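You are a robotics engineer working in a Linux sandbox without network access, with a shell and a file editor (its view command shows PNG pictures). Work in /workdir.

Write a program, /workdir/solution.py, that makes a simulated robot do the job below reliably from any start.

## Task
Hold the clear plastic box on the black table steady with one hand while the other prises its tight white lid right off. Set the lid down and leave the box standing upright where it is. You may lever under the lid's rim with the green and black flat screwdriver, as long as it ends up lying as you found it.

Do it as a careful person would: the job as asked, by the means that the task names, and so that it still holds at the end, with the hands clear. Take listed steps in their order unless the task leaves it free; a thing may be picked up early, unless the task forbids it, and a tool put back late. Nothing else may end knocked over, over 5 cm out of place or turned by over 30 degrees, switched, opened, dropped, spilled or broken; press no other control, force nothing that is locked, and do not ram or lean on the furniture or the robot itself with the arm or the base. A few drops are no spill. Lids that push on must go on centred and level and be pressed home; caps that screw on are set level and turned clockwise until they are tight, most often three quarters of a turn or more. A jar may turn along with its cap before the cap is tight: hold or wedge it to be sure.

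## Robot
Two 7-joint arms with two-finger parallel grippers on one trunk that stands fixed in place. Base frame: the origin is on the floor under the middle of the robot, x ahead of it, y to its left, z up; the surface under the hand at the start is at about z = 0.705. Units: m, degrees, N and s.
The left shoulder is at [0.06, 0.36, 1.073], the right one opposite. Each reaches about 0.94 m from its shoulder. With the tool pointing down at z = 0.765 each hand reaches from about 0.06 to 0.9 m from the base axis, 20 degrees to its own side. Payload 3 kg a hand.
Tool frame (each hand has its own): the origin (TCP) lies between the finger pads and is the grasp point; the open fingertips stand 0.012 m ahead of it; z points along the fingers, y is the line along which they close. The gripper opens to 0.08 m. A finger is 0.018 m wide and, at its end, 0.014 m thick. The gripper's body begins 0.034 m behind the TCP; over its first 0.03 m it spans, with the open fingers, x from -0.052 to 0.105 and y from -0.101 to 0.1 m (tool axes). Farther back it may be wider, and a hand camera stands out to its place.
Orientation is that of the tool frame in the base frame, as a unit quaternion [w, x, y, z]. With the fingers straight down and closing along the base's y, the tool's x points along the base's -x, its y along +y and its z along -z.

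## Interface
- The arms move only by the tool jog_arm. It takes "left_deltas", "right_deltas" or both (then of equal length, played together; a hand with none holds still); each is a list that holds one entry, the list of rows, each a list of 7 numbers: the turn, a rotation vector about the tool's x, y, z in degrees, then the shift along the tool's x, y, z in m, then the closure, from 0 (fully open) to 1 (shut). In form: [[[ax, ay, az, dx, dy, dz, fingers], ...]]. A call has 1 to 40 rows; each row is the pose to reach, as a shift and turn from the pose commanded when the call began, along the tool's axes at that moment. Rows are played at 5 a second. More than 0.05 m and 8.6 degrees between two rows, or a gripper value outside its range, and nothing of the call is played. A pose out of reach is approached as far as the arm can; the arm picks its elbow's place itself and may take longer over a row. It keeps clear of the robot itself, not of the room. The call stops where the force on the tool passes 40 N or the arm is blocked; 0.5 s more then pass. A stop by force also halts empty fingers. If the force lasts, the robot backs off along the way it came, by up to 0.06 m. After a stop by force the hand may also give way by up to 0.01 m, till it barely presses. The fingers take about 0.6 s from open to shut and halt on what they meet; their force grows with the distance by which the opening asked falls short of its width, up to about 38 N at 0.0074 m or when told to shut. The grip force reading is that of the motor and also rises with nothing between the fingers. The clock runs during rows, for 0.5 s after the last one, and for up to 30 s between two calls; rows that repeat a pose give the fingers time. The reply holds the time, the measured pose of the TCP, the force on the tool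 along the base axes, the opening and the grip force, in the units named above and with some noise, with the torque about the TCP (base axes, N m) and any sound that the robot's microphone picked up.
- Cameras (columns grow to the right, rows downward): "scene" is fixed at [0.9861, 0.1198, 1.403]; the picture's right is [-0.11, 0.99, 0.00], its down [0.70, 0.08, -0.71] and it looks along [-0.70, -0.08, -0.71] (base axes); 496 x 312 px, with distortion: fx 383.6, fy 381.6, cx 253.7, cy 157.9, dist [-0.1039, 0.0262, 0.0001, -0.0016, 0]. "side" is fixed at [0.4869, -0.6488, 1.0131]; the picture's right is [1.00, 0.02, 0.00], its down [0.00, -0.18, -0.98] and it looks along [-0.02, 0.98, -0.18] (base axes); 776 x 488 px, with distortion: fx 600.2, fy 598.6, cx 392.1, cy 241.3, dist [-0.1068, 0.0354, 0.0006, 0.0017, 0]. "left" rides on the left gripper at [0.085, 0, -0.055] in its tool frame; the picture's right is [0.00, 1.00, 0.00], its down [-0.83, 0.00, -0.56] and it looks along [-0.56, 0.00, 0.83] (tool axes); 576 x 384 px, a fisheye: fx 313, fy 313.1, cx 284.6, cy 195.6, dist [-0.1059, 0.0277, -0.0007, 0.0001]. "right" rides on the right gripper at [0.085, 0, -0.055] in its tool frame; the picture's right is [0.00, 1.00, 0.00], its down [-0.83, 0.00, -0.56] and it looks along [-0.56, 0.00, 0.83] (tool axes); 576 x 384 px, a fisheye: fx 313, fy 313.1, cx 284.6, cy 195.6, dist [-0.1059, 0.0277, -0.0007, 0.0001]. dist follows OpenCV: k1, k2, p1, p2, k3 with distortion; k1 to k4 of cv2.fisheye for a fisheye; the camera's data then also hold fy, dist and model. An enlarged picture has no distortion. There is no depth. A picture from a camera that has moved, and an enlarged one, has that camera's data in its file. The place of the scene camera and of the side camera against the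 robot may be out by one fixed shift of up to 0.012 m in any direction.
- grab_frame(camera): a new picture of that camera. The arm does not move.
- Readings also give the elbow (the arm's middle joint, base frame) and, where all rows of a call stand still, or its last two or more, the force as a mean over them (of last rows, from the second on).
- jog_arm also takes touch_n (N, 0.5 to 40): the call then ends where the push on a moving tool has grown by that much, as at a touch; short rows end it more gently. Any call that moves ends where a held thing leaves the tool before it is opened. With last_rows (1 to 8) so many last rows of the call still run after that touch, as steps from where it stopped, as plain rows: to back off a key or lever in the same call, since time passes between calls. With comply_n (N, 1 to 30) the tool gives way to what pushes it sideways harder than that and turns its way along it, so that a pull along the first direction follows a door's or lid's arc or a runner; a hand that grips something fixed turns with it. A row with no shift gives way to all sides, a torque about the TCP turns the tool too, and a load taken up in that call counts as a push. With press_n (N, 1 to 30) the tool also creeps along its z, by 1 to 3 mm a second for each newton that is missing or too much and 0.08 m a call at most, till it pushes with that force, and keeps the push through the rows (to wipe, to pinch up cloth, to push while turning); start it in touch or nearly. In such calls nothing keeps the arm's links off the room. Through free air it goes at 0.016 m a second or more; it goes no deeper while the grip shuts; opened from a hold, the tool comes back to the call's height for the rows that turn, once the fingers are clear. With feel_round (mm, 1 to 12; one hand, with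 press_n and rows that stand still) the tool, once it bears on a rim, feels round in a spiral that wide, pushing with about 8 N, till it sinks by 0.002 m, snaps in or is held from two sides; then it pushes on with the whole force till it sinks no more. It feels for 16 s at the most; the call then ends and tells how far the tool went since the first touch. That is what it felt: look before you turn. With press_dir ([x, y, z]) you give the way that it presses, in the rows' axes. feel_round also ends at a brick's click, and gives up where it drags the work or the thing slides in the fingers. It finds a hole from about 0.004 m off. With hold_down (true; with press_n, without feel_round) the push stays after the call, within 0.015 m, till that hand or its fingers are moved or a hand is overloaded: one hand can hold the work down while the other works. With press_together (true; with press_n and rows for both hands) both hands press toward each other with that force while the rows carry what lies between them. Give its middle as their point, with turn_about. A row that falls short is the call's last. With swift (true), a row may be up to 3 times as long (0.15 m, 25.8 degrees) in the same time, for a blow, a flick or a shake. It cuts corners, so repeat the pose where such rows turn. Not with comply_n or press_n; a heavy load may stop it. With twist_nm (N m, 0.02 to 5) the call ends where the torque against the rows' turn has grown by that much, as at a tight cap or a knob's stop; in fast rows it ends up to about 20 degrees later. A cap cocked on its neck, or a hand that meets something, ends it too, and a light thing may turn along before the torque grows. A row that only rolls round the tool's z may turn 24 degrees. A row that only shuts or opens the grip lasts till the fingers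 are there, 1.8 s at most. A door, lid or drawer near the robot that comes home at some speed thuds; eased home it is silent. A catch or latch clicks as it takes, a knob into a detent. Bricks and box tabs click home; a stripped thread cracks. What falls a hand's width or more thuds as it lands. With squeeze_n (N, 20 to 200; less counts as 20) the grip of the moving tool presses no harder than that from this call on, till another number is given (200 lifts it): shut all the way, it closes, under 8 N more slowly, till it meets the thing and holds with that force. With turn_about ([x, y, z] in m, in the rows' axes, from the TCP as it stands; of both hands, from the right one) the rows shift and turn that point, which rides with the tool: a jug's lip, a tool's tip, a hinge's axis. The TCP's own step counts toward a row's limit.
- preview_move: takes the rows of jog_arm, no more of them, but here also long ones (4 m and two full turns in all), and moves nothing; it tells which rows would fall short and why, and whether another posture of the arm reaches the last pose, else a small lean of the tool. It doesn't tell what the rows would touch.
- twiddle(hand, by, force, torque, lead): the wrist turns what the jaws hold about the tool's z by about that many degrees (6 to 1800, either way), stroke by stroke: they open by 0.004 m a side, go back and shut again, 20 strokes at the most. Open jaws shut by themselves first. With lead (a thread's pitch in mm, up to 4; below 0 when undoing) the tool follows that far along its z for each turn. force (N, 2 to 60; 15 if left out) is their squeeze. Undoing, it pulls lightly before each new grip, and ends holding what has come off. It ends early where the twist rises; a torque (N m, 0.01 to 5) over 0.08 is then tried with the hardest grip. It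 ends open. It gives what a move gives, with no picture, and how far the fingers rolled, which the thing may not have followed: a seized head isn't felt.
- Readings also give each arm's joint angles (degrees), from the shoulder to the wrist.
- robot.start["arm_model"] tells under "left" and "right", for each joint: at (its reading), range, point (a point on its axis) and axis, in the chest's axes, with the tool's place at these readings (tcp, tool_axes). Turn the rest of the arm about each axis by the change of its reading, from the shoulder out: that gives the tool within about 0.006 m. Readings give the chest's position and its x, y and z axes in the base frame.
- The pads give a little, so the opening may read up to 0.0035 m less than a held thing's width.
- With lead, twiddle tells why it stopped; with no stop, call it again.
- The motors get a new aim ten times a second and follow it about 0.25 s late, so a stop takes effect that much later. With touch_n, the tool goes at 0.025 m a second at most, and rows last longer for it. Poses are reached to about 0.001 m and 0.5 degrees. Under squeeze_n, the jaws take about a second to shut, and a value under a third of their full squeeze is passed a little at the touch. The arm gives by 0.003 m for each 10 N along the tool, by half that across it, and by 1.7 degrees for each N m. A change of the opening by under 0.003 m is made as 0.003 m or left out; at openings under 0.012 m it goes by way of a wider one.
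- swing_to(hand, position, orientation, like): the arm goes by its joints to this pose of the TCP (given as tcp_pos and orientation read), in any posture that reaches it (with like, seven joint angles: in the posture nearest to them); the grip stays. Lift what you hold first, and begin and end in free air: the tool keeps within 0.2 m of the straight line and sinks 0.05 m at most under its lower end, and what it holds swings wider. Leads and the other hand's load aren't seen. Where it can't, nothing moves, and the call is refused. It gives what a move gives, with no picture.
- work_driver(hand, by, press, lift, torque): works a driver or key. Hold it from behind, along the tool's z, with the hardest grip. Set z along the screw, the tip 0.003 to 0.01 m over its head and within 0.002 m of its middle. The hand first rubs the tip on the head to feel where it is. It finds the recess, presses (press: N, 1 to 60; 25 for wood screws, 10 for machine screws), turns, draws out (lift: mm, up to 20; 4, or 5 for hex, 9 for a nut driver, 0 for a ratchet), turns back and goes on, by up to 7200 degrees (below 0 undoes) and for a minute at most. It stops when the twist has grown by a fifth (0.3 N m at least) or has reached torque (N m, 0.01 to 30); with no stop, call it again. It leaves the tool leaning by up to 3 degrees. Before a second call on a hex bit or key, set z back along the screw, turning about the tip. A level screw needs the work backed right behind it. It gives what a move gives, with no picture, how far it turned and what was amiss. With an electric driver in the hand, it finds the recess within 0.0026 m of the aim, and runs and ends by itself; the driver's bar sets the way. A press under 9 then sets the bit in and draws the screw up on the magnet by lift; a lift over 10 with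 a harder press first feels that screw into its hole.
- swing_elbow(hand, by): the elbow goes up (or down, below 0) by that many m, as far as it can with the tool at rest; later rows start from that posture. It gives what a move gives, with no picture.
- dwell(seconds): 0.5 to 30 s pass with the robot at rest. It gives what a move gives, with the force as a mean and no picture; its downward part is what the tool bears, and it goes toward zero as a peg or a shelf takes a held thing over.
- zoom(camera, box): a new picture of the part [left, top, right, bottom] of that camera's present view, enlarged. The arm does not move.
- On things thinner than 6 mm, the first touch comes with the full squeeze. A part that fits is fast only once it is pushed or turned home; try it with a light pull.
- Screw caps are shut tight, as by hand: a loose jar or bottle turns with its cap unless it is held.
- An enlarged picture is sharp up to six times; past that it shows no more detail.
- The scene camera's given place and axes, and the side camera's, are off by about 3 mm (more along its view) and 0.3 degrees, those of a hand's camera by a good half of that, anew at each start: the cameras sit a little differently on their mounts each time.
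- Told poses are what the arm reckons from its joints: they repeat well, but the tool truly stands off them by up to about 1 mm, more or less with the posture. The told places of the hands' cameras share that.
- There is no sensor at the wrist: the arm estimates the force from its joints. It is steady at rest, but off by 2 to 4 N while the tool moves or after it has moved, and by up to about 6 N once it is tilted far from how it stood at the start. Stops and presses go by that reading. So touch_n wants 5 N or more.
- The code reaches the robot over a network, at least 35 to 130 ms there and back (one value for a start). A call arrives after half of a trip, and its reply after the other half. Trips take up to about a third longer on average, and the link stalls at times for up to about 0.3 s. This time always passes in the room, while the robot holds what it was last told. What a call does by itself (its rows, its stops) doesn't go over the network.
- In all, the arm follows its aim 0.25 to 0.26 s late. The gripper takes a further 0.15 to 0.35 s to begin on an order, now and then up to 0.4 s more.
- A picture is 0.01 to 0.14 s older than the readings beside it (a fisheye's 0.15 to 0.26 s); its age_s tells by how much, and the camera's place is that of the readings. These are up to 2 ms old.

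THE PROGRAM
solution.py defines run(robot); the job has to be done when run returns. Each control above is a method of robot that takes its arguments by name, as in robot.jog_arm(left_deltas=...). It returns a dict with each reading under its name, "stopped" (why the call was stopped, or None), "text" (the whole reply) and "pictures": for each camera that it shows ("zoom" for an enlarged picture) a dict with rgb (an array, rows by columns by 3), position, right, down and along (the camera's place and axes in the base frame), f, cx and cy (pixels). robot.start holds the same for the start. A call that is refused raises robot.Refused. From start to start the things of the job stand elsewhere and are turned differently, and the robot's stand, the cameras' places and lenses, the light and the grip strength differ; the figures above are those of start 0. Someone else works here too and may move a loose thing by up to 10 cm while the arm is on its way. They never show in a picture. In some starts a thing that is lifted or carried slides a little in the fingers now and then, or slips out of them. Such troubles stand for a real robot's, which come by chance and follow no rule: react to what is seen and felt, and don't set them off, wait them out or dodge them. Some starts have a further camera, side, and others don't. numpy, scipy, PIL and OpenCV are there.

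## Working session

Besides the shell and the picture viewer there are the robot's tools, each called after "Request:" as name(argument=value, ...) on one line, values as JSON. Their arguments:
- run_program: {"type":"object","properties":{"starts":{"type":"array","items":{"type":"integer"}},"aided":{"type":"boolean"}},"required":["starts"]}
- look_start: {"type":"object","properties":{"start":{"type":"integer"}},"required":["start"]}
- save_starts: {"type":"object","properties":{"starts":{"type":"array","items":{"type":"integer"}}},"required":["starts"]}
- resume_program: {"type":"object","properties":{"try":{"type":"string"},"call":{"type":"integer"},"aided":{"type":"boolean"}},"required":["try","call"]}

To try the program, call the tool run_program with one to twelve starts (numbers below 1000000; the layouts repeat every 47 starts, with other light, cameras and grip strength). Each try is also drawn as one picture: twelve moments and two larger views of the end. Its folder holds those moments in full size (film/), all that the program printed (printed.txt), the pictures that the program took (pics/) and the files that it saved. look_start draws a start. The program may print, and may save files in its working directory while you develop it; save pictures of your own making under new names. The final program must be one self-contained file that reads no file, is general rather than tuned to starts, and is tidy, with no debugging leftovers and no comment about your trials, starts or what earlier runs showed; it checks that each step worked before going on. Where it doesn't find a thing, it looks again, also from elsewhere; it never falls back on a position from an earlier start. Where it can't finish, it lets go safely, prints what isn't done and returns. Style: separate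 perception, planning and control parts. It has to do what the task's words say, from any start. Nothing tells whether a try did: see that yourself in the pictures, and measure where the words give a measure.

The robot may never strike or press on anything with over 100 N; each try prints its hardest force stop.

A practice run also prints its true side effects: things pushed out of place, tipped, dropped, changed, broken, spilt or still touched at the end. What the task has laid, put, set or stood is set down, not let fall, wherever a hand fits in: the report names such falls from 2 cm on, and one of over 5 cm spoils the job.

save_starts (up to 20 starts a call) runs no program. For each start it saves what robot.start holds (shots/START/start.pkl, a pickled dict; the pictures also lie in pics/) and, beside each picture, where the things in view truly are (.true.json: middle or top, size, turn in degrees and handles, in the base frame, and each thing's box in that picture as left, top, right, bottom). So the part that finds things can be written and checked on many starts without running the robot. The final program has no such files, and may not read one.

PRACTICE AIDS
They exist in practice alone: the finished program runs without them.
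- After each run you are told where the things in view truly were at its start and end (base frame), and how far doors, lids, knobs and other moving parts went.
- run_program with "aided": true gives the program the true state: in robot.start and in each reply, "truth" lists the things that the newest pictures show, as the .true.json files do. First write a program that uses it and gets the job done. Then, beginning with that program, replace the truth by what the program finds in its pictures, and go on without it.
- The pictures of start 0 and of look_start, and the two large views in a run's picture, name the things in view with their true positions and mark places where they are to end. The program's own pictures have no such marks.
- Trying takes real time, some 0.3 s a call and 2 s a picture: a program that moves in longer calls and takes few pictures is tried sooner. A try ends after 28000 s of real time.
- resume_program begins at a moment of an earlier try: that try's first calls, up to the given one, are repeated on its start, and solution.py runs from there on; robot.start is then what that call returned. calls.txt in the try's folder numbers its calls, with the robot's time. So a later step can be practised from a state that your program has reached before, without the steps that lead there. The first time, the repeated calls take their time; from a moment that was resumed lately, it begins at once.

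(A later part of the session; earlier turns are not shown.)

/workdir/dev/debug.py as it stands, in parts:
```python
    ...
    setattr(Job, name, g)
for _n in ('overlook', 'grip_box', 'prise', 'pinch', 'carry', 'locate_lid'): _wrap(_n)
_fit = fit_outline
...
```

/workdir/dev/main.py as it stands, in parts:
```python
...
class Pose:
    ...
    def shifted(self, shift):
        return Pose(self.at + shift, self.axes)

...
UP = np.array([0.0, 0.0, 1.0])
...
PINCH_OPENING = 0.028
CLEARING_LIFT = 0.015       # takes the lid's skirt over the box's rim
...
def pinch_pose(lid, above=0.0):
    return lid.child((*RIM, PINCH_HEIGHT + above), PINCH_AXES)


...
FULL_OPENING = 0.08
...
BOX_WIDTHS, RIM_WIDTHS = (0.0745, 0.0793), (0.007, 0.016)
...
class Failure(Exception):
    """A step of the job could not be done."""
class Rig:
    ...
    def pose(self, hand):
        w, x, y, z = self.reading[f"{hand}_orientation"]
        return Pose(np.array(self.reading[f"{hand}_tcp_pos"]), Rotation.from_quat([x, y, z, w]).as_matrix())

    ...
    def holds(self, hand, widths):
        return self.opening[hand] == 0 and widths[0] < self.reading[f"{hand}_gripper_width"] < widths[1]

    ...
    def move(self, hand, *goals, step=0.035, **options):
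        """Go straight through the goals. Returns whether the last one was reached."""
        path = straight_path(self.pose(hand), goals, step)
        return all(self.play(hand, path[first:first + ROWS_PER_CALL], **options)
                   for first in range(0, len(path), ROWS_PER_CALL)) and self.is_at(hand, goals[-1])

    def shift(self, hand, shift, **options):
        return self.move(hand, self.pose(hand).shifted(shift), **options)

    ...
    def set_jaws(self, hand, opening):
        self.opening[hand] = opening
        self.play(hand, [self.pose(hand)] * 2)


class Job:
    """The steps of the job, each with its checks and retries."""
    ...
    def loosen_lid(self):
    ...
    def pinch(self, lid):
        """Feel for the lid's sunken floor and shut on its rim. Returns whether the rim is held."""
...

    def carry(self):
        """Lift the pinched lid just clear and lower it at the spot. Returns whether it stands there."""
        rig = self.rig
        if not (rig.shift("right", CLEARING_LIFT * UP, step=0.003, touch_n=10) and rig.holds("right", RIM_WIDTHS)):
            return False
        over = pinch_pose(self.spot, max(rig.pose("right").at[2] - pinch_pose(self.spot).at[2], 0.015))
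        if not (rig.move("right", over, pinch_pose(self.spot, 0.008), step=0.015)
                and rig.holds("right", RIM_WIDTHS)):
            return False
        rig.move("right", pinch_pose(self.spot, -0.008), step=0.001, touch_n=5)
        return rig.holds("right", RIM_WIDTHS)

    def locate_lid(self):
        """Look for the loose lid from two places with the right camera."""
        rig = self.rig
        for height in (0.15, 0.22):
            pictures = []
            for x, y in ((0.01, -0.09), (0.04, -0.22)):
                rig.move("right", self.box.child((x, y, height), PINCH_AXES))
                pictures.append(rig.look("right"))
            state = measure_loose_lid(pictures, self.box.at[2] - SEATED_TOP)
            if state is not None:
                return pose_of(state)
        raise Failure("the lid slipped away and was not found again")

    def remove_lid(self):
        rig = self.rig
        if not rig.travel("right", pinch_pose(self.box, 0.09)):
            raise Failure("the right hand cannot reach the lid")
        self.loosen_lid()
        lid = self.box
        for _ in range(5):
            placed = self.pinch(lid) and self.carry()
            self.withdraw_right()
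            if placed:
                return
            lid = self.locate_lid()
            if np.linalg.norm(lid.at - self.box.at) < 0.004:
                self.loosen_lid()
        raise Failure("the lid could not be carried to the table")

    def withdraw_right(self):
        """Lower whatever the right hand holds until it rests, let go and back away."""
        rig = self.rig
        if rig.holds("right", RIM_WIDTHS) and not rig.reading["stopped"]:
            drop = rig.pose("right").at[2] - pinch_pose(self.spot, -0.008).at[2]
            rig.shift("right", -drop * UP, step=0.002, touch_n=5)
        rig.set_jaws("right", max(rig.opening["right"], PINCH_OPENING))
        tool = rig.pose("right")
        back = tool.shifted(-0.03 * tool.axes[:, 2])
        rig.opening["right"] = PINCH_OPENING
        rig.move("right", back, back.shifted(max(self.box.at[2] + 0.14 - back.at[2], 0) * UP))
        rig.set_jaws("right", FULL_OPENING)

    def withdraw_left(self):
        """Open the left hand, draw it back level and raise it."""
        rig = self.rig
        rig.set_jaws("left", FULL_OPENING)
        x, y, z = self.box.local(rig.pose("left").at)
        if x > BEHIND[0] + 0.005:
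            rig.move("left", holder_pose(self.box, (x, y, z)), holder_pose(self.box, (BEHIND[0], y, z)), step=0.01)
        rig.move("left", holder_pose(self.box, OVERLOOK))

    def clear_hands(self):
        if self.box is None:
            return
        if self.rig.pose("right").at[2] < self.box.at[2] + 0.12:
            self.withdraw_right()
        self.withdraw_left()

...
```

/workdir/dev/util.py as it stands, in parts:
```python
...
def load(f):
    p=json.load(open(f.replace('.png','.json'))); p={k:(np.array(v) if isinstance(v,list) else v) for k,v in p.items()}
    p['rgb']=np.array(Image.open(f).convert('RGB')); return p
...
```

View /workdir/runs/014_start14/film.png

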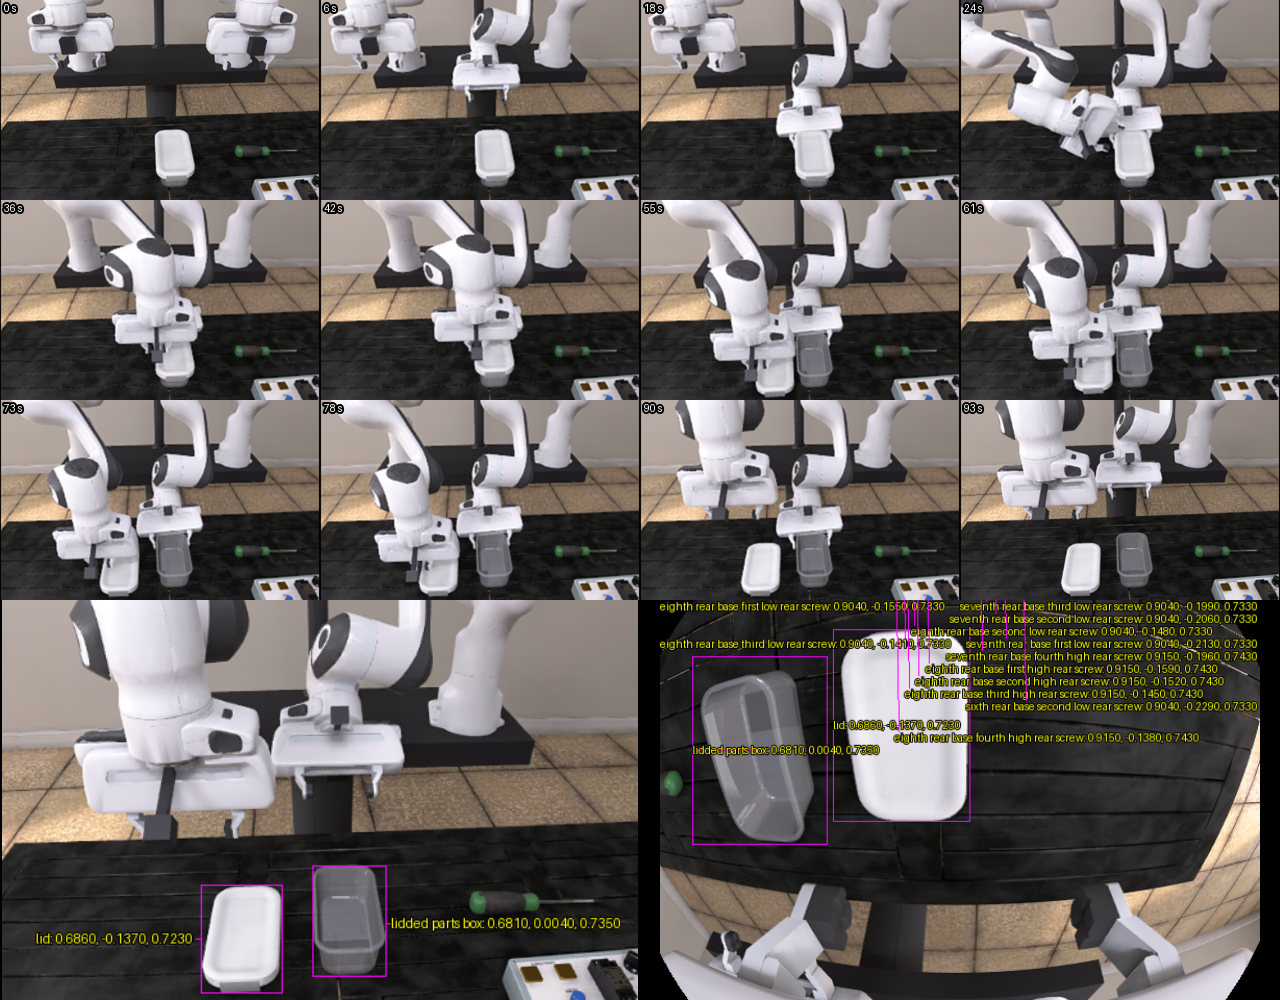

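```bash
cd /workdir; sed -n 315,350p dev/main.py; cat runs/014_start14/printed.txt; cat runs/014_start14/calls.txt | cut -c1-160 | sed -n 20,45p
```

```text
    image = cv2.medianBlur(np.ascontiguousarray(picture["rgb"].max(2)), 7).astype(np.float32)
    x, y = np.meshgrid(np.arange(-0.1, 0.1, 0.003), np.arange(-0.07, 0.07, 0.003))
    inside = LID.distance(x, y) < 0.012
    footprint = np.column_stack([x[inside], y[inside], np.zeros(inside.sum())])
    pixels, seen = project(picture, np.array([place.world(footprint) for place in places]))
    values = sample(image, pixels)
    return np.mean(~seen | (values > 1.5 * np.median(values) + 25), axis=1)


# ------------------------------------------------------------------ planning

HOLD_PITCH, HOLD_ROLL, HOOK_PITCH = np.radians([28, 5, 30])
HOLD_AXES = axes_from([np.cos(HOLD_PITCH), 0, -np.sin(HOLD_PITCH)], UP)
HOOK_AXES = axes_from([0, np.cos(HOOK_PITCH), -np.sin(HOOK_PITCH)], [1, 0, 0])
PINCH_AXES = axes_from(-UP, [1, 0, 0])
POSTURES = {"left": [70, 42, -25, 135, -130, 44, 5], "right": [0, 45, 35, 110, -50, 30, -110]}

# Places of the left tool in the seated lid's frame, on its way to the grip.
OVERLOOK = (-0.14, 0, 0.087)
BEHIND = (-0.115, 0, -0.039)
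AT_CORNERS = (-0.085, 0, -0.039)
PALM_ON_LID = (-0.060, 0, -0.039)
GRIP = (-0.0615, 0.0012, -0.0383)
SURVEY_PLACES = [(0.42, 0.2, 1.0), (0.42, -0.05, 1.0), (0.58, 0.1, 1.0)]

# Places of the right hand's lower fingertip in the seated lid's frame.
HOOK_ABOVE = (0.0, -0.08, 0.017)
HOOK_BESIDE = (-0.038, -0.062, -0.024)
HOOK_UNDER = (-0.038, -0.043, -0.024)
HOOK_TIP = np.array([0.0, 0.04, 0.012])     # that fingertip in the tool frame

RIM = (0.01, -0.043)        # where the rim is pinched, in the lid's frame
PINCH_HEIGHT = 0.008        # the tool above the lid's top when a fingertip is on its sunken floor
PINCH_OPENING = 0.028
CLEARING_LIFT = 0.015       # takes the lid's skirt over the box's rim
SPOTS = [(0.012, -0.14), (0.012, -0.18), (-0.03, -0.18), (0.05, -0.14), (0.012, -0.22), (-0.03, -0.22)]
Done: the lid lies on the table and the box stands open in its place.
overlook, grip_box, prise:pop, prise, pinch, carry:STOP  10 (right hand): the held thing left the tool; the comm, carry=False, locate_lid, pinch, carry:STOP  4 (right hand): the held thing left the tool; the comma, carry=False, locate_lid, pinch, carry
20 31.1 s jog_arm
21 31.9 s jog_arm
22 33.0 s jog_arm
23 35.5 s jog_arm
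24 38.8 s jog_arm
25 40.1 s jog_arm
26 41.8 s jog_arm
27 44.2 s jog_arm
28 45.5 s jog_arm
29 46.9 s jog_arm
30 48.6 s jog_arm
31 49.8 s jog_arm
32 49.8 s grab_frame
33 51.4 s jog_arm
34 51.4 s grab_frame
35 54.6 s jog_arm
36 58.1 s jog_arm
37 59.5 s jog_arm
38 61.2 s jog_arm
39 62.7 s jog_arm
40 64.0 s jog_arm
41 65.6 s jog_arm
42 67.1 s jog_arm
43 68.3 s jog_arm
44 68.3 s grab_frame
45 69.8 s jog_arm
```

```bash
cd /workdir; cp dev/main.py dev/main_v1.py
python - <<'EOF'
s=open('dev/main.py').read()
old=s[s.index('    def carry(self):'):s.index('    def locate_lid(self):')]
new='''    def carry(self):
        """Lift the pinched lid just clear and bring it over the spot. Returns whether it got there."""
        rig = self.rig
        if not (rig.shift("right", CLEARING_LIFT * UP, step=0.003, touch_n=10) and rig.holds("right", RIM_WIDTHS)):
            return False
        over = pinch_pose(self.spot, max(rig.pose("right").at[2] - pinch_pose(self.spot).at[2], 0.015))
        return rig.move("right", over, pinch_pose(self.spot, 0.008), step=0.015)

    def lower(self):
        """Lower the pinched lid until it rests on something. Returns whether it is still held."""
        rig = self.rig
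        if rig.holds("right", RIM_WIDTHS):
            drop = rig.pose("right").at[2] - pinch_pose(self.spot, -0.008).at[2]
            rig.shift("right", -drop * UP, step=0.001, touch_n=5)
        return rig.holds("right", RIM_WIDTHS)

'''
s=s.replace(old,new)
old=s[s.index('        for _ in range(5):\n            placed'):s.index('    def withdraw_left(self):')]
new='''        for _ in range(5):
            carried = self.pinch(lid) and self.carry()
            held = self.lower()
            self.withdraw_right()
            if carried and held:
                return
            lid = self.locate_lid()
            if held and np.linalg.norm(lid.at - self.box.at) < 0.005:
                self.loosen_lid()
        raise Failure("the lid could not be carried to the table")

    def withdraw_right(self):
        """Let go, back away along the fingers and rise."""
        rig = self.rig
        rig.set_jaws("right", max(rig.opening["right"], PINCH_OPENING))
        tool = rig.pose("right")
        back = tool.shifted(-0.03 * tool.axes[:, 2])
        rig.move("right", back, back.shifted(max(self.box.at[2] + 0.14 - back.at[2], 0) * UP))
        rig.set_jaws("right", FULL_OPENING)

'''
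s=s.replace(old,new)
s=s.replace('''        if self.rig.pose("right").at[2] < self.box.at[2] + 0.12:
            self.withdraw_right()''','''        if self.rig.pose("right").at[2] < self.box.at[2] + 0.12:
            self.lower()
            self.withdraw_right()''')
open('dev/main.py','w').write(s)
d=open('dev/debug.py').read()
d=d.replace("'carry', 'locate_lid')","'carry', 'lower', 'locate_lid')")
open('dev/debug.py','w').write(d)
EOF
ls shots | tr '\n' ' '
python - <<'EOF'
import pickle
plan={19:0.0,20:0.02,21:0.035,23:0.048,24:0.06,25:0.072,26:0.085}
tab={}
for k,v in plan.items():
    s=pickle.load(open(f'/workdir/shots/{k}/start.pkl','rb'))
    tab[tuple(round(x,2) for x in s['right_tcp_pos'])]=v
print(tab)
open('/workdir/dev/inject.py','w').write('''
# ---- development only: let go of the lid part way through the first carry
_TAB = %r
_carry = Job.carry
def _carry_once(self):
    rig = self.rig
    key = min(_TAB, key=lambda k: np.linalg.norm(np.array(k) - rig.robot.start['right_tcp_pos']))
    if getattr(self, '_did', False): return _carry(self)
    self._did = True
    print('release at', _TAB[key])
    rig.shift("right", CLEARING_LIFT * UP, step=0.003, touch_n=10)
    rig.shift("right", np.array([0, -_TAB[key], 0]), step=0.015)
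    rig.set_jaws("right", PINCH_OPENING)
    rig.shift("right", np.array([0, -0.0, 0.015]), step=0.015)
    rig.set_jaws("right", 0.0)
    return False
Job.carry = _carry_once
''' % tab)
EOF
cat dev/main.py dev/debug.py dev/inject.py > solution.py; python -c "import ast;ast.parse(open('/workdir/solution.py').read())"
```

```text
0 1 10 11 12 13 14 15 16 17 18 19 2 20 21 22 23 24 25 26 27 28 29 3 30 31 32 33 34 35 4 5 6 7 8 9 {(0.61, -0.27, 0.98): 0.0, (0.53, -0.17, 0.99): 0.02, (0.56, -0.27, 0.95): 0.035, (0.55, -0.2, 1.04): 0.048, (0.5, -0.28, 1.01): 0.06, (0.49, -0.2, 1.01): 0.072, (0.5, -0.21, 0.98): 0.085}
```

Request:
run_program(starts=[19,20,21,23,24,25,26], aided=true)

```text
start 19: the program ran to its end; ended at 112 s after 70 calls; force stops 0; side effects: none; picture: runs/015_start19/film.png
truly, at the start (base frame, m): lidded parts box middle [0.58, 0.033, 0.735], turned -180.0 degrees; right brass pad middle [0.701, 0.249, 0.749], slid to 0.0 (shut 0.0, open 0.0); long clear terminal cover middle [0.817, -0.255, 0.75], turned 90.0 degrees; plug-in relay middle [0.835, -0.321, 0.767], turned 90.0 degrees; left brass pad middle [0.701, 0.293, 0.749], slid to 0.0 (shut 0.0, open 0.0); plug-in relay middle [0.835, -0.368, 0.767], turned 90.0 degrees; test button middle [0.741, 0.29, 0.752], slid to -0.0 (shut 0.0, open 0.003); tester relay base middle [0.735, 0.335, 0.76], slid to 0.0 (shut 0.0, open 0.0); board wire middle [0.856, -0.209, 0.766], turned 90.0 degrees; board wire middle [0.859, -0.265, 0.757], turned 90.0 degrees; lid middle [0.58, 0.033, 0.764], turned -180.0 degrees; third rear relay base middle [0.835, -0.321, 0.739], slid to -0.0 (shut 0.0, open 0.0); tester dial middle [0.701, 0.387, 0.757], turned to 0.0 degrees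 (shut 0.0, open 80.0); plug-in relay middle [0.835, -0.133, 0.767], turned 90.0 degrees; board wire middle [0.867, -0.258, 0.76], turned 90.0 degrees; second rear relay base middle [0.835, -0.344, 0.739], slid to -0.0 (shut 0.0, open 0.0)
truly, at the end (base frame, m): lidded parts box middle [0.581, 0.034, 0.735], turned 180.0 degrees; lid middle [0.589, -0.105, 0.723], turned -180.0 degrees; fifth rear base third low rear screw middle [0.804, -0.152, 0.733], turned to 0.0 degrees (shut 0.0, open 1440.0); fifth rear base second low rear screw middle [0.804, -0.159, 0.733], turned to 0.0 degrees (shut 0.0, open 1440.0); sixth rear base first low rear screw middle [0.804, -0.137, 0.733], turned to 0.0 degrees (shut 0.0, open 1440.0); fifth rear base first low rear screw middle [0.804, -0.166, 0.733], turned to 0.0 degrees (shut 0.0, open 1440.0); sixth rear base second low rear screw middle [0.804, -0.129, 0.733], turned to 0.0 degrees (shut 0.0, open 1440.0); fifth rear base fourth high rear screw middle [0.815, -0.149, 0.743], turned to 0.0 degrees (shut 0.0, open 1440.0); fourth rear base third low rear screw middle [0.804, -0.182, 0.733], turned to 0.0 degrees (shut 0.0, open 1440.0); fifth rear base third high rear screw middle [0.815, -0.156, 0.743], turned to 0.0 degrees (shut 0.0, open 1440.0); sixth rear base first high rear screw middle [0.815, -0.137, 0.743], turned to 0.0 degrees (shut 0.0, open 1440.0); fifth rear base second high rear screw middle [0.815, -0.163, 0.743], turned to 0.0 degrees (shut 0.0, open 1440.0); seventh rear base first low rear screw middle [0.804, -0.113, 0.733], turned to 0.0 degrees (shut 0.0, open 1440.0); fifth rear base first high rear screw middle [0.815, -0.17, 0.743], turned to 0.0 degrees (shut 0.0, open 1440.0); sixth rear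 base second high rear screw middle [0.815, -0.129, 0.743], turned to 0.0 degrees (shut 0.0, open 1440.0); fourth rear base second low rear screw middle [0.804, -0.189, 0.733], turned to 0.0 degrees (shut 0.0, open 1440.0)
truly, parts that move: right brass pad slides from 0 (shut) to 0 (open) mm: 0 at the start, 0 to 0 on the way, 0 at the end; left brass pad slides from 0 (shut) to 0 (open) mm: 0 at the start, 0 to 0 on the way, 0 at the end; test button slides from 0 (shut) to 3 (open) mm: -0 at the start, -0 to -0 on the way, -0 at the end; tester relay base slides from 0 (shut) to 0 (open) mm: 0 at the start, 0 to 0 on the way, 0 at the end; third rear relay base slides from 0 (shut) to 0 (open) mm: -0 at the start, -0 to -0 on the way, -0 at the end; tester dial turns from 0 (shut) to 80 (open) degrees: 0 at the start, 0 to 0 on the way, 0 at the end; second rear relay base slides from 0 (shut) to 0 (open) mm: -0 at the start, -0 to -0 on the way, -0 at the end; fourth rear relay base slides from 0 (shut) to 0 (open) mm: -0 at the start, -0 to -0 on the way, -0 at the end
release at 0.0
Done: the lid lies on the table and the box stands open in its place.
overlook, grip_box, prise:pop, prise, pinch, lower=False, locate_lid, pinch, carry:STOP  4 (right hand): the held thing left the tool; the comma, carry=False, lower=False, locate_lid, pinch=False, lower=False, locate_lid, pinch, carry, lower

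start 20: the program ran to its end; ended at 77 s after 49 calls; force stops 0; side effects: none; picture: runs/015_start20/film.png
truly, at the start (base frame, m): lidded parts box middle [0.63, 0.068, 0.735], turned -180.0 degrees; lid middle [0.63, 0.068, 0.764], turned -180.0 degrees; flat screwdriver middle [0.6, 0.4, 0.72], turned 90.0 degrees; right brass pad middle [0.751, 0.284, 0.749], slid to 0.0 (shut 0.0, open 0.0); left brass pad middle [0.751, 0.328, 0.749], slid to 0.0 (shut 0.0, open 0.0); plug-in relay middle [0.885, -0.133, 0.767], turned 90.0 degrees; test button middle [0.791, 0.325, 0.752], slid to -0.0 (shut 0.0, open 0.003); long clear terminal cover middle [0.867, -0.255, 0.75], turned 90.0 degrees; tester relay base middle [0.785, 0.37, 0.76], slid to 0.0 (shut 0.0, open 0.0); tester dial middle [0.751, 0.422, 0.757], turned to 0.0 degrees (shut 0.0, open 80.0); blue wire length middle [0.902, -0.171, 0.767], turned to -0.0 degrees (shut 0.0, open 110.0); fifth rear relay base middle [0.885, -0.159, 0.738], slid to -0.0 (shut 0.0, open 0.0); fourth rear relay base middle [0.885, -0.189, 0.738], slid to -0.0 (shut 0.0, open 0.0); sixth rear relay base middle [0.885, -0.133, 0.739], slid to 0.0 (shut 0.0, open 0.0); seventh rear relay base middle [0.885, -0.106, 0.738], slid to -0.0 (shut 0.0, open 0.0); relay tester middle [0.785, 0.358, 0.726], turned 90.0 degrees
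truly, at the end (base frame, m): lidded parts box middle [0.631, 0.069, 0.735], turned -180.0 degrees; lid middle [0.639, -0.07, 0.723], turned -180.0 degrees; seventh rear base first low rear screw middle [0.854, -0.113, 0.733], turned to 0.0 degrees (shut 0.0, open 1440.0); seventh rear base second low rear screw middle [0.854, -0.106, 0.733], turned to 0.0 degrees (shut 0.0, open 1440.0); seventh rear base third low rear screw middle [0.854, -0.099, 0.733], turned to 0.0 degrees (shut 0.0, open 1440.0); sixth rear base second low rear screw middle [0.854, -0.129, 0.733], turned to 0.0 degrees (shut 0.0, open 1440.0); sixth rear base first low rear screw middle [0.854, -0.137, 0.733], turned to 0.0 degrees (shut 0.0, open 1440.0); board wire middle [0.883, -0.081, 0.77], turned 90.0 degrees; seventh rear base first high rear screw middle [0.865, -0.117, 0.743], turned to 0.0 degrees (shut 0.0, open 1440.0); seventh rear base second high rear screw middle [0.865, -0.11, 0.743], turned to 0.0 degrees (shut 0.0, open 1440.0); seventh rear base third high rear screw middle [0.865, -0.103, 0.743], turned to 0.0 degrees (shut 0.0, open 1440.0); sixth rear base second high rear screw middle [0.865, -0.129, 0.743], turned to 0.0 degrees (shut 0.0, open 1440.0); seventh rear base fourth high rear screw middle [0.865, -0.096, 0.743], turned to 0.0 degrees (shut 0.0, open 1440.0); fifth rear base third low rear screw middle [0.854, -0.152, 0.733], turned to 0.0 degrees (shut 0.0, open 1440.0); sixth rear base first high rear screw middle [0.865, -0.137, 0.743], turned to 0.0 degrees (shut 0.0, open 1440.0); fifth rear base second low rear screw middle [0.854, -0.159, 0.733], turned to 0.0 degrees (shut 0.0, open 1440.0)
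truly, parts that move: right brass pad slides from 0 (shut) to 0 (open) mm: 0 at the start, 0 to 0 on the way, 0 at the end; left brass pad slides from 0 (shut) to 0 (open) mm: 0 at the start, 0 to 0 on the way, 0 at the end; test button slides from 0 (shut) to 3 (open) mm: -0 at the start, -0 to -0 on the way, -0 at the end; tester relay base slides from 0 (shut) to 0 (open) mm: 0 at the start, 0 to 0 on the way, 0 at the end; tester dial turns from 0 (shut) to 80 (open) degrees: 0 at the start, 0 to 0 on the way, 0 at the end; blue wire length turns from 0 (shut) to 110 (open) degrees: -0 at the start, -0 to -0 on the way, -0 at the end; fifth rear relay base slides from 0 (shut) to 0 (open) mm: -0 at the start, -0 to -0 on the way, -0 at the end; fourth rear relay base slides from 0 (shut) to 0 (open) mm: -0 at the start, -0 to -0 on the way, -0 at the end
release at 0.02
Done: the lid lies on the table and the box stands open in its place.
overlook, grip_box, prise:pop, prise, pinch, lower=False, locate_lid, pinch, carry, lower

start 21: the program ran to its end; ended at 113 s after 74 calls; force stops 2, the hardest at 109 N; side effects: none; picture: runs/015_start21/film.png
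truly, at the start (base frame, m): lidded parts box middle [0.58, 0.059, 0.735], turned -180.0 degrees; lid middle [0.58, 0.059, 0.764], turned -180.0 degrees; long clear terminal cover middle [0.817, -0.305, 0.75], turned 90.0 degrees; right brass pad middle [0.701, 0.275, 0.749], slid to 0.0 (shut 0.0, open 0.0); plug-in relay middle [0.835, -0.183, 0.767], turned 90.0 degrees; plug-in relay middle [0.835, -0.371, 0.767], turned 90.0 degrees; left brass pad middle [0.701, 0.319, 0.749], slid to 0.0 (shut 0.0, open 0.0); board wire middle [0.856, -0.259, 0.766], turned 90.0 degrees; blue wire length middle [0.853, -0.221, 0.767], turned to -0.0 degrees (shut 0.0, open 110.0); fourth rear relay base middle [0.835, -0.239, 0.738], slid to -0.0 (shut 0.0, open 0.0); flat screwdriver middle [0.55, 0.35, 0.72], turned 90.0 degrees; fifth rear relay base middle [0.835, -0.209, 0.738], slid to -0.0 (shut 0.0, open 0.0); board wire middle [0.833, -0.131, 0.77], turned 90.0 degrees; black wire length middle [0.855, -0.216, 0.761], turned to -0.0 degrees (shut 0.0, open 110.0); board wire middle [0.859, -0.315, 0.757], turned 90.0 degrees; sixth rear relay base middle [0.835, -0.183, 0.739], slid to 0.0 (shut 0.0, open 0.0)
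truly, at the end (base frame, m): lidded parts box middle [0.581, 0.06, 0.735], turned 180.0 degrees; lid middle [0.607, -0.016, 0.743], turned -170.0 degrees; board wire middle [0.833, -0.131, 0.77], turned 90.0 degrees; seventh rear base second low rear screw middle [0.804, -0.156, 0.733], turned to 0.0 degrees (shut 0.0, open 1440.0); seventh rear base first low rear screw middle [0.804, -0.163, 0.733], turned to 0.0 degrees (shut 0.0, open 1440.0); seventh rear base third low rear screw middle [0.804, -0.149, 0.733], turned to 0.0 degrees (shut 0.0, open 1440.0); sixth rear base second low rear screw middle [0.804, -0.179, 0.733], turned to 0.0 degrees (shut 0.0, open 1440.0); seventh rear base second high rear screw middle [0.815, -0.16, 0.743], turned to 0.0 degrees (shut 0.0, open 1440.0); seventh rear base third high rear screw middle [0.815, -0.153, 0.743], turned to 0.0 degrees (shut 0.0, open 1440.0); plug-in relay middle [0.835, -0.183, 0.767], turned 90.0 degrees; seventh rear base first high rear screw middle [0.815, -0.167, 0.743], turned to 0.0 degrees (shut 0.0, open 1440.0); seventh rear base fourth high rear screw middle [0.815, -0.146, 0.743], turned to 0.0 degrees (shut 0.0, open 1440.0); sixth rear base first low rear screw middle [0.804, -0.187, 0.733], turned to 0.0 degrees (shut 0.0, open 1440.0); sixth rear base second high rear screw middle [0.815, -0.179, 0.743], turned to 0.0 degrees (shut 0.0, open 1440.0); sixth rear base first high rear screw middle [0.815, -0.187, 0.743], turned to 0.0 degrees (shut 0.0, open 1440.0); short clear terminal cover middle [0.821, -0.127, 0.75], turned 90.0 degrees
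truly, parts that move: right brass pad slides from 0 (shut) to 0 (open) mm: 0 at the start, 0 to 0 on the way, 0 at the end; left brass pad slides from 0 (shut) to 0 (open) mm: 0 at the start, 0 to 0 on the way, 0 at the end; blue wire length turns from 0 (shut) to 110 (open) degrees: -0 at the start, -0 to -0 on the way, -0 at the end; fourth rear relay base slides from 0 (shut) to 0 (open) mm: -0 at the start, -0 to -0 on the way, -0 at the end; fifth rear relay base slides from 0 (shut) to 0 (open) mm: -0 at the start, -0 to -0 on the way, -0 at the end; black wire length turns from 0 (shut) to 110 (open) degrees: -0 at the start, -0 to -0 on the way, -0 at the end; sixth rear relay base slides from 0 (shut) to 0 (open) mm: 0 at the start, 0 to 0 on the way, 0 at the end; yellow wire length turns from 0 (shut) to 110 (open) degrees: -0 at the start, -0 to -0 on the way, 0 at the end
release at 0.035
Not done: the lid could not be carried to the table.
overlook, grip_box, prise:pop, prise, pinch, lower=False, locate_lid, pinch:STOP  7 (right hand): the force on the tool passed its limit , pinch=False, lower=False, locate_lid, pinch=False, lower=False, locate_lid, pinch=False, lower=False, locate_lid, pinch:STOP  7 (right hand): the force on the tool passed its limit , pinch=False, lower=False, locate_lid

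start 23: the program ran to its end; ended at 112 s after 71 calls; force stops 3, the hardest at 118 N; side effects: none; picture: runs/015_start23/film.png
truly, at the start (base frame, m): lidded parts box middle [0.55, 0.1, 0.735], turned -180.0 degrees; lid middle [0.55, 0.1, 0.764], turned -180.0 degrees; flat screwdriver middle [0.6, 0.35, 0.72], turned 90.0 degrees; right brass pad middle [0.671, 0.316, 0.749], slid to 0.0 (shut 0.0, open 0.0); left brass pad middle [0.671, 0.36, 0.749], slid to 0.0 (shut 0.0, open 0.0); test button middle [0.711, 0.357, 0.752], slid to -0.0 (shut 0.0, open 0.003); tester relay base middle [0.705, 0.402, 0.76], slid to 0.0 (shut 0.0, open 0.0); tester dial middle [0.671, 0.454, 0.757], turned to 0.0 degrees (shut 0.0, open 80.0); relay tester middle [0.705, 0.39, 0.726], turned 90.0 degrees; nine volt battery middle [0.741, 0.452, 0.773], turned 90.0 degrees; battery holder middle [0.741, 0.452, 0.753], slid to 0.0 (shut 0.0, open 0.0); plug-in relay middle [0.666, 0.55, 0.718], turned 98.0 degrees; plug-in relay middle [0.885, -0.183, 0.767], turned 90.0 degrees; board wire middle [0.883, -0.131, 0.77], turned 90.0 degrees; short clear terminal cover middle [0.871, -0.127, 0.75], turned 90.0 degrees; plug-in relay middle [0.703, 0.552, 0.718], turned 99.0 degrees
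truly, at the end (base frame, m): lidded parts box middle [0.551, 0.101, 0.735], turned 180.0 degrees; lid middle [0.58, 0.026, 0.743], turned -170.0 degrees; board wire middle [0.883, -0.131, 0.77], turned 90.0 degrees; short clear terminal cover middle [0.871, -0.127, 0.75], turned 90.0 degrees; flat screwdriver middle [0.6, 0.35, 0.72], turned 90.0 degrees; plug-in relay middle [0.885, -0.183, 0.767], turned 90.0 degrees; yellow wire length middle [0.895, -0.104, 0.767], turned to 0.0 degrees (shut 0.0, open 110.0); yellow wire length middle [0.901, -0.162, 0.771], turned to -0.0 degrees (shut 0.0, open 110.0); eighth rear relay base middle [0.885, -0.098, 0.738], slid to -0.0 (shut 0.0, open 0.0); board wire middle [0.904, -0.122, 0.761], turned 90.0 degrees; seventh rear relay base middle [0.885, -0.156, 0.738], slid to -0.0 (shut 0.0, open 0.0); black wire length middle [0.903, -0.146, 0.762], turned to -0.0 degrees (shut 0.0, open 110.0); sixth rear relay base middle [0.885, -0.183, 0.739], slid to 0.0 (shut 0.0, open 0.0); right brass pad middle [0.671, 0.316, 0.749], slid to 0.0 (shut 0.0, open 0.0); board wire middle [0.905, -0.178, 0.759], turned 90.0 degrees; fifth rear relay base middle [0.885, -0.209, 0.738], slid to -0.0 (shut 0.0, open 0.0)
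truly, parts that move: right brass pad slides from 0 (shut) to 0 (open) mm: 0 at the start, 0 to 0 on the way, 0 at the end; left brass pad slides from 0 (shut) to 0 (open) mm: 0 at the start, 0 to 0 on the way, 0 at the end; test button slides from 0 (shut) to 3 (open) mm: -0 at the start, -0 to -0 on the way, -0 at the end; tester relay base slides from 0 (shut) to 0 (open) mm: 0 at the start, 0 to 0 on the way, 0 at the end; tester dial turns from 0 (shut) to 80 (open) degrees: 0 at the start, 0 to 0 on the way, 0 at the end; battery holder slides from 0 (shut) to 0 (open) mm: 0 at the start, 0 to 0 on the way, 0 at the end; yellow wire length turns from 0 (shut) to 110 (open) degrees: -0 at the start, -0 to -0 on the way, 0 at the end; blue wire length turns from 0 (shut) to 110 (open) degrees: -0 at the start, -0 to -0 on the way, -0 at the end
release at 0.048
Not done: the lid could not be carried to the table.
overlook, grip_box, prise:pop, prise, pinch, lower=False, locate_lid, pinch:STOP  7 (right hand): the force on the tool passed its limit , pinch=False, lower=False, locate_lid, pinch:STOP  7 (right hand): the force on the tool passed its limit , pinch=False, lower=False, locate_lid, pinch:STOP  7 (right hand): the force on the tool passed its limit , pinch=False, lower=False, locate_lid, pinch=False, lower=False, locate_lid

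start 24: the program ran to its end; ended at 106 s after 72 calls; force stops 3, the hardest at 179 N; side effects: none; picture: runs/015_start24/film.png
truly, at the start (base frame, m): lidded parts box middle [0.582, 0.05, 0.735], turned -180.0 degrees; lid middle [0.582, 0.05, 0.764], turned -180.0 degrees; flat screwdriver middle [0.6, 0.3, 0.72], turned 90.0 degrees; right brass pad middle [0.703, 0.266, 0.749], slid to 0.0 (shut 0.0, open 0.0); left brass pad middle [0.703, 0.31, 0.749], slid to 0.0 (shut 0.0, open 0.0); test button middle [0.743, 0.307, 0.752], slid to -0.0 (shut 0.0, open 0.003); tester dial middle [0.703, 0.404, 0.757], turned to 0.0 degrees (shut 0.0, open 80.0); tester relay base middle [0.737, 0.352, 0.76], slid to 0.0 (shut 0.0, open 0.0); relay tester middle [0.737, 0.34, 0.726], turned 90.0 degrees; nine volt battery middle [0.773, 0.402, 0.773], turned 90.0 degrees; battery holder middle [0.773, 0.402, 0.753], slid to 0.0 (shut 0.0, open 0.0)
truly, at the end (base frame, m): lidded parts box middle [0.584, 0.051, 0.735], turned 179.0 degrees; lid middle [0.613, -0.025, 0.743], turned -170.0 degrees; eighth rear base first low rear screw middle [0.854, -0.155, 0.733], turned to 0.0 degrees (shut 0.0, open 1440.0); eighth rear base second low rear screw middle [0.854, -0.148, 0.733], turned to 0.0 degrees (shut 0.0, open 1440.0); board wire middle [0.883, -0.181, 0.77], turned 90.0 degrees; short clear terminal cover middle [0.871, -0.177, 0.75], turned 90.0 degrees; plug-in relay middle [0.885, -0.233, 0.767], turned 90.0 degrees; yellow wire length middle [0.895, -0.154, 0.767], turned to 0.0 degrees (shut 0.0, open 110.0); flat screwdriver middle [0.6, 0.3, 0.72], turned 90.0 degrees; yellow wire length middle [0.901, -0.212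, 0.771], turned to -0.0 degrees (shut 0.0, open 110.0); board wire middle [0.904, -0.172, 0.761], turned 90.0 degrees; eighth rear relay base middle [0.885, -0.148, 0.738], slid to -0.0 (shut 0.0, open 0.0); seventh rear relay base middle [0.885, -0.206, 0.738], slid to -0.0 (shut 0.0, open 0.0); black wire length middle [0.903, -0.196, 0.762], turned to -0.0 degrees (shut 0.0, open 110.0); sixth rear relay base middle [0.885, -0.233, 0.739], slid to 0.0 (shut 0.0, open 0.0); board wire middle [0.905, -0.228, 0.759], turned 90.0 degrees
truly, parts that move: right brass pad slides from 0 (shut) to 0 (open) mm: 0 at the start, 0 to 0 on the way, 0 at the end; left brass pad slides from 0 (shut) to 0 (open) mm: 0 at the start, 0 to 0 on the way, 0 at the end; test button slides from 0 (shut) to 3 (open) mm: -0 at the start, -0 to -0 on the way, -0 at the end; tester dial turns from 0 (shut) to 80 (open) degrees: 0 at the start, 0 to 0 on the way, 0 at the end; tester relay base slides from 0 (shut) to 0 (open) mm: 0 at the start, 0 to 0 on the way, 0 at the end; battery holder slides from 0 (shut) to 0 (open) mm: 0 at the start, 0 to 0 on the way, 0 at the end; blue wire length turns from 0 (shut) to 110 (open) degrees: 0 at the start, 0 to 0 on the way, 0 at the end; black wire length turns from 0 (shut) to 110 (open) degrees: 0 at the start, 0 to 0 on the way, 0 at the end
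release at 0.06
Not done: the lid could not be carried to the table.
overlook, grip_box, prise:pop, prise, pinch, lower=False, locate_lid, pinch:STOP  8 (right hand): the force on the tool passed its limit , pinch=False, lower=False, locate_lid, pinch=False, lower=False, locate_lid, pinch:STOP  7 (right hand): the force on the tool passed its limit , pinch=False, lower=False, locate_lid, pinch:STOP  7 (right hand): the force on the tool passed its limit , pinch=False, lower=False, locate_lid

start 25: the program ran to its end; ended at 110 s after 74 calls; force stops 3, the hardest at 136 N; side effects: none; picture: runs/015_start25/film.png
truly, at the start (base frame, m): lidded parts box middle [0.63, 0.054, 0.735], turned 180.0 degrees; lid middle [0.63, 0.054, 0.764], turned 180.0 degrees; flat screwdriver middle [0.6, 0.35, 0.72], turned 90.0 degrees; right brass pad middle [0.751, 0.27, 0.749], slid to 0.0 (shut 0.0, open 0.0); left brass pad middle [0.751, 0.314, 0.749], slid to 0.0 (shut 0.0, open 0.0); test button middle [0.791, 0.311, 0.752], slid to -0.0 (shut 0.0, open 0.003); tester relay base middle [0.785, 0.356, 0.76], slid to 0.0 (shut 0.0, open 0.0); tester dial middle [0.751, 0.408, 0.757], turned to 0.0 degrees (shut 0.0, open 80.0); relay tester middle [0.785, 0.344, 0.726], turned 90.0 degrees; nine volt battery middle [0.821, 0.406, 0.773], turned 90.0 degrees; blue wire length middle [0.843, 0.134, 0.707], turned to 0.0 degrees (shut 0.0, open 110.0); battery holder middle [0.821, 0.406, 0.753], slid to 0.0 (shut 0.0, open 0.0)
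truly, at the end (base frame, m): lidded parts box middle [0.63, 0.054, 0.735], turned 180.0 degrees; lid middle [0.66, -0.021, 0.743], turned -170.0 degrees; board wire middle [0.883, -0.131, 0.77], turned 90.0 degrees; seventh rear base first low rear screw middle [0.853, -0.164, 0.733], turned to 0.0 degrees (shut 0.0, open 1440.0); seventh rear base second low rear screw middle [0.853, -0.157, 0.733], turned to 0.0 degrees (shut 0.0, open 1440.0); sixth rear base second low rear screw middle [0.853, -0.179, 0.733], turned to 0.0 degrees (shut 0.0, open 1440.0); plug-in relay middle [0.885, -0.183, 0.767], turned 90.0 degrees; seventh rear base third low rear screw middle [0.853, -0.15, 0.733], turned to 0.0 degrees (shut 0.0, open 1440.0); sixth rear base first low rear screw middle [0.853, -0.187, 0.733], turned to 0.0 degrees (shut 0.0, open 1440.0); seventh rear base first high rear screw middle [0.864, -0.167, 0.743], turned to 0.0 degrees (shut 0.0, open 1440.0); seventh rear base second high rear screw middle [0.864, -0.16, 0.743], turned to 0.0 degrees (shut 0.0, open 1440.0); sixth rear base second high rear screw middle [0.864, -0.179, 0.743], turned to 0.0 degrees (shut 0.0, open 1440.0); seventh rear base third high rear screw middle [0.864, -0.153, 0.743], turned to 0.0 degrees (shut 0.0, open 1440.0); seventh rear base fourth high rear screw middle [0.864, -0.146, 0.743], turned to 0.0 degrees (shut 0.0, open 1440.0); sixth rear base first high rear screw middle [0.864, -0.187, 0.743], turned to 0.0 degrees (shut 0.0, open 1440.0); fifth rear base third low rear screw middle [0.853, -0.203, 0.733], turned to 0.0 degrees (shut 0.0, open 1440.0)
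truly, parts that move: right brass pad slides from 0 (shut) to 0 (open) mm: 0 at the start, 0 to 0 on the way, 0 at the end; left brass pad slides from 0 (shut) to 0 (open) mm: 0 at the start, 0 to 0 on the way, 0 at the end; test button slides from 0 (shut) to 3 (open) mm: -0 at the start, -0 to -0 on the way, -0 at the end; tester relay base slides from 0 (shut) to 0 (open) mm: 0 at the start, 0 to 0 on the way, 0 at the end; tester dial turns from 0 (shut) to 80 (open) degrees: 0 at the start, 0 to 0 on the way, 0 at the end; blue wire length turns from 0 (shut) to 110 (open) degrees: 0 at the start, 0 to 0 on the way, 0 at the end; battery holder slides from 0 (shut) to 0 (open) mm: 0 at the start, 0 to 0 on the way, 0 at the end; blue wire length turns from 0 (shut) to 110 (open) degrees: 0 at the start, 0 to 0 on the way, 0 at the end
release at 0.072
Not done: the lid could not be carried to the table.
overlook, grip_box, prise:pop, prise, pinch, lower=False, locate_lid, pinch:STOP  7 (right hand): the force on the tool passed its limit , pinch=False, lower=False, locate_lid, pinch:STOP  7 (right hand): the force on the tool passed its limit , pinch=False, lower=False, locate_lid, pinch:STOP  7 (right hand): the force on the tool passed its limit , pinch=False, lower=False, locate_lid, pinch=False, lower=False, locate_lid

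start 26: the program ran to its end; ended at 82 s after 50 calls; force stops 0; side effects: none; picture: runs/015_start26/film.png
truly, at the start (base frame, m): lidded parts box middle [0.63, 0.055, 0.735], turned -180.0 degrees; lid middle [0.63, 0.055, 0.764], turned -180.0 degrees; flat screwdriver middle [0.6, 0.35, 0.72], turned 90.0 degrees; right brass pad middle [0.751, 0.271, 0.749], slid to 0.0 (shut 0.0, open 0.0); left brass pad middle [0.751, 0.315, 0.749], slid to 0.0 (shut 0.0, open 0.0); test button middle [0.791, 0.312, 0.752], slid to -0.0 (shut 0.0, open 0.003); tester relay base middle [0.785, 0.357, 0.76], slid to 0.0 (shut 0.0, open 0.0); tester dial middle [0.751, 0.409, 0.757], turned to 0.0 degrees (shut 0.0, open 80.0); relay tester middle [0.785, 0.345, 0.726], turned 90.0 degrees; plug-in relay middle [0.885, -0.183, 0.767], turned 90.0 degrees; board wire middle [0.883, -0.131, 0.77], turned 90.0 degrees; nine volt battery middle [0.821, 0.407, 0.773], turned 90.0 degrees; long clear terminal cover middle [0.867, -0.305, 0.75], turned 90.0 degrees; short clear terminal cover middle [0.871, -0.127, 0.75], turned 90.0 degrees
truly, at the end (base frame, m): lidded parts box middle [0.631, 0.056, 0.735], turned 179.0 degrees; lid middle [0.644, -0.086, 0.723], turned 180.0 degrees; board wire middle [0.883, -0.131, 0.77], turned 90.0 degrees; seventh rear base third low rear screw middle [0.854, -0.149, 0.733], turned to 0.0 degrees (shut 0.0, open 1440.0); eighth rear base first low rear screw middle [0.854, -0.105, 0.733], turned to 0.0 degrees (shut 0.0, open 1440.0); seventh rear base second low rear screw middle [0.854, -0.156, 0.733], turned to 0.0 degrees (shut 0.0, open 1440.0); eighth rear base second low rear screw middle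 [0.854, -0.098, 0.733], turned to 0.0 degrees (shut 0.0, open 1440.0); seventh rear base first low rear screw middle [0.854, -0.163, 0.733], turned to 0.0 degrees (shut 0.0, open 1440.0); eighth rear base third low rear screw middle [0.854, -0.091, 0.733], turned to 0.0 degrees (shut 0.0, open 1440.0); seventh rear base fourth high rear screw middle [0.865, -0.146, 0.743], turned to 0.0 degrees (shut 0.0, open 1440.0); eighth rear base first high rear screw middle [0.865, -0.109, 0.743], turned to 0.0 degrees (shut 0.0, open 1440.0); short clear terminal cover middle [0.871, -0.127, 0.75], turned 90.0 degrees; seventh rear base third high rear screw middle [0.865, -0.153, 0.743], turned to 0.0 degrees (shut 0.0, open 1440.0); eighth rear base second high rear screw middle [0.865, -0.102, 0.743], turned to 0.0 degrees (shut 0.0, open 1440.0); seventh rear base second high rear screw middle [0.865, -0.16, 0.743], turned to 0.0 degrees (shut 0.0, open 1440.0); eighth rear base third high rear screw middle [0.865, -0.095, 0.743], turned to 0.0 degrees (shut 0.0, open 1440.0)
truly, parts that move: right brass pad slides from 0 (shut) to 0 (open) mm: 0 at the start, 0 to 0 on the way, 0 at the end; left brass pad slides from 0 (shut) to 0 (open) mm: 0 at the start, 0 to 0 on the way, 0 at the end; test button slides from 0 (shut) to 3 (open) mm: -0 at the start, -0 to -0 on the way, -0 at the end; tester relay base slides from 0 (shut) to 0 (open) mm: 0 at the start, 0 to 0 on the way, 0 at the end; tester dial turns from 0 (shut) to 80 (open) degrees: 0 at the start, 0 to 0 on the way, 0 at the end; blue wire length turns from 0 (shut) to 110 (open) degrees: 0 at the start, 0 to 0 on the way, 0 at the end; black wire length turns from 0 (shut) to 110 (open) degrees: 0 at the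 start, 0 to 0 on the way, 0 at the end; blue wire length turns from 0 (shut) to 110 (open) degrees: 0 at the start, 0 to 0 on the way, 0 at the end
release at 0.085
Done: the lid lies on the table and the box stands open in its place.
overlook, grip_box, prise:pop, prise, pinch, lower=False, locate_lid, pinch, carry, lower
```

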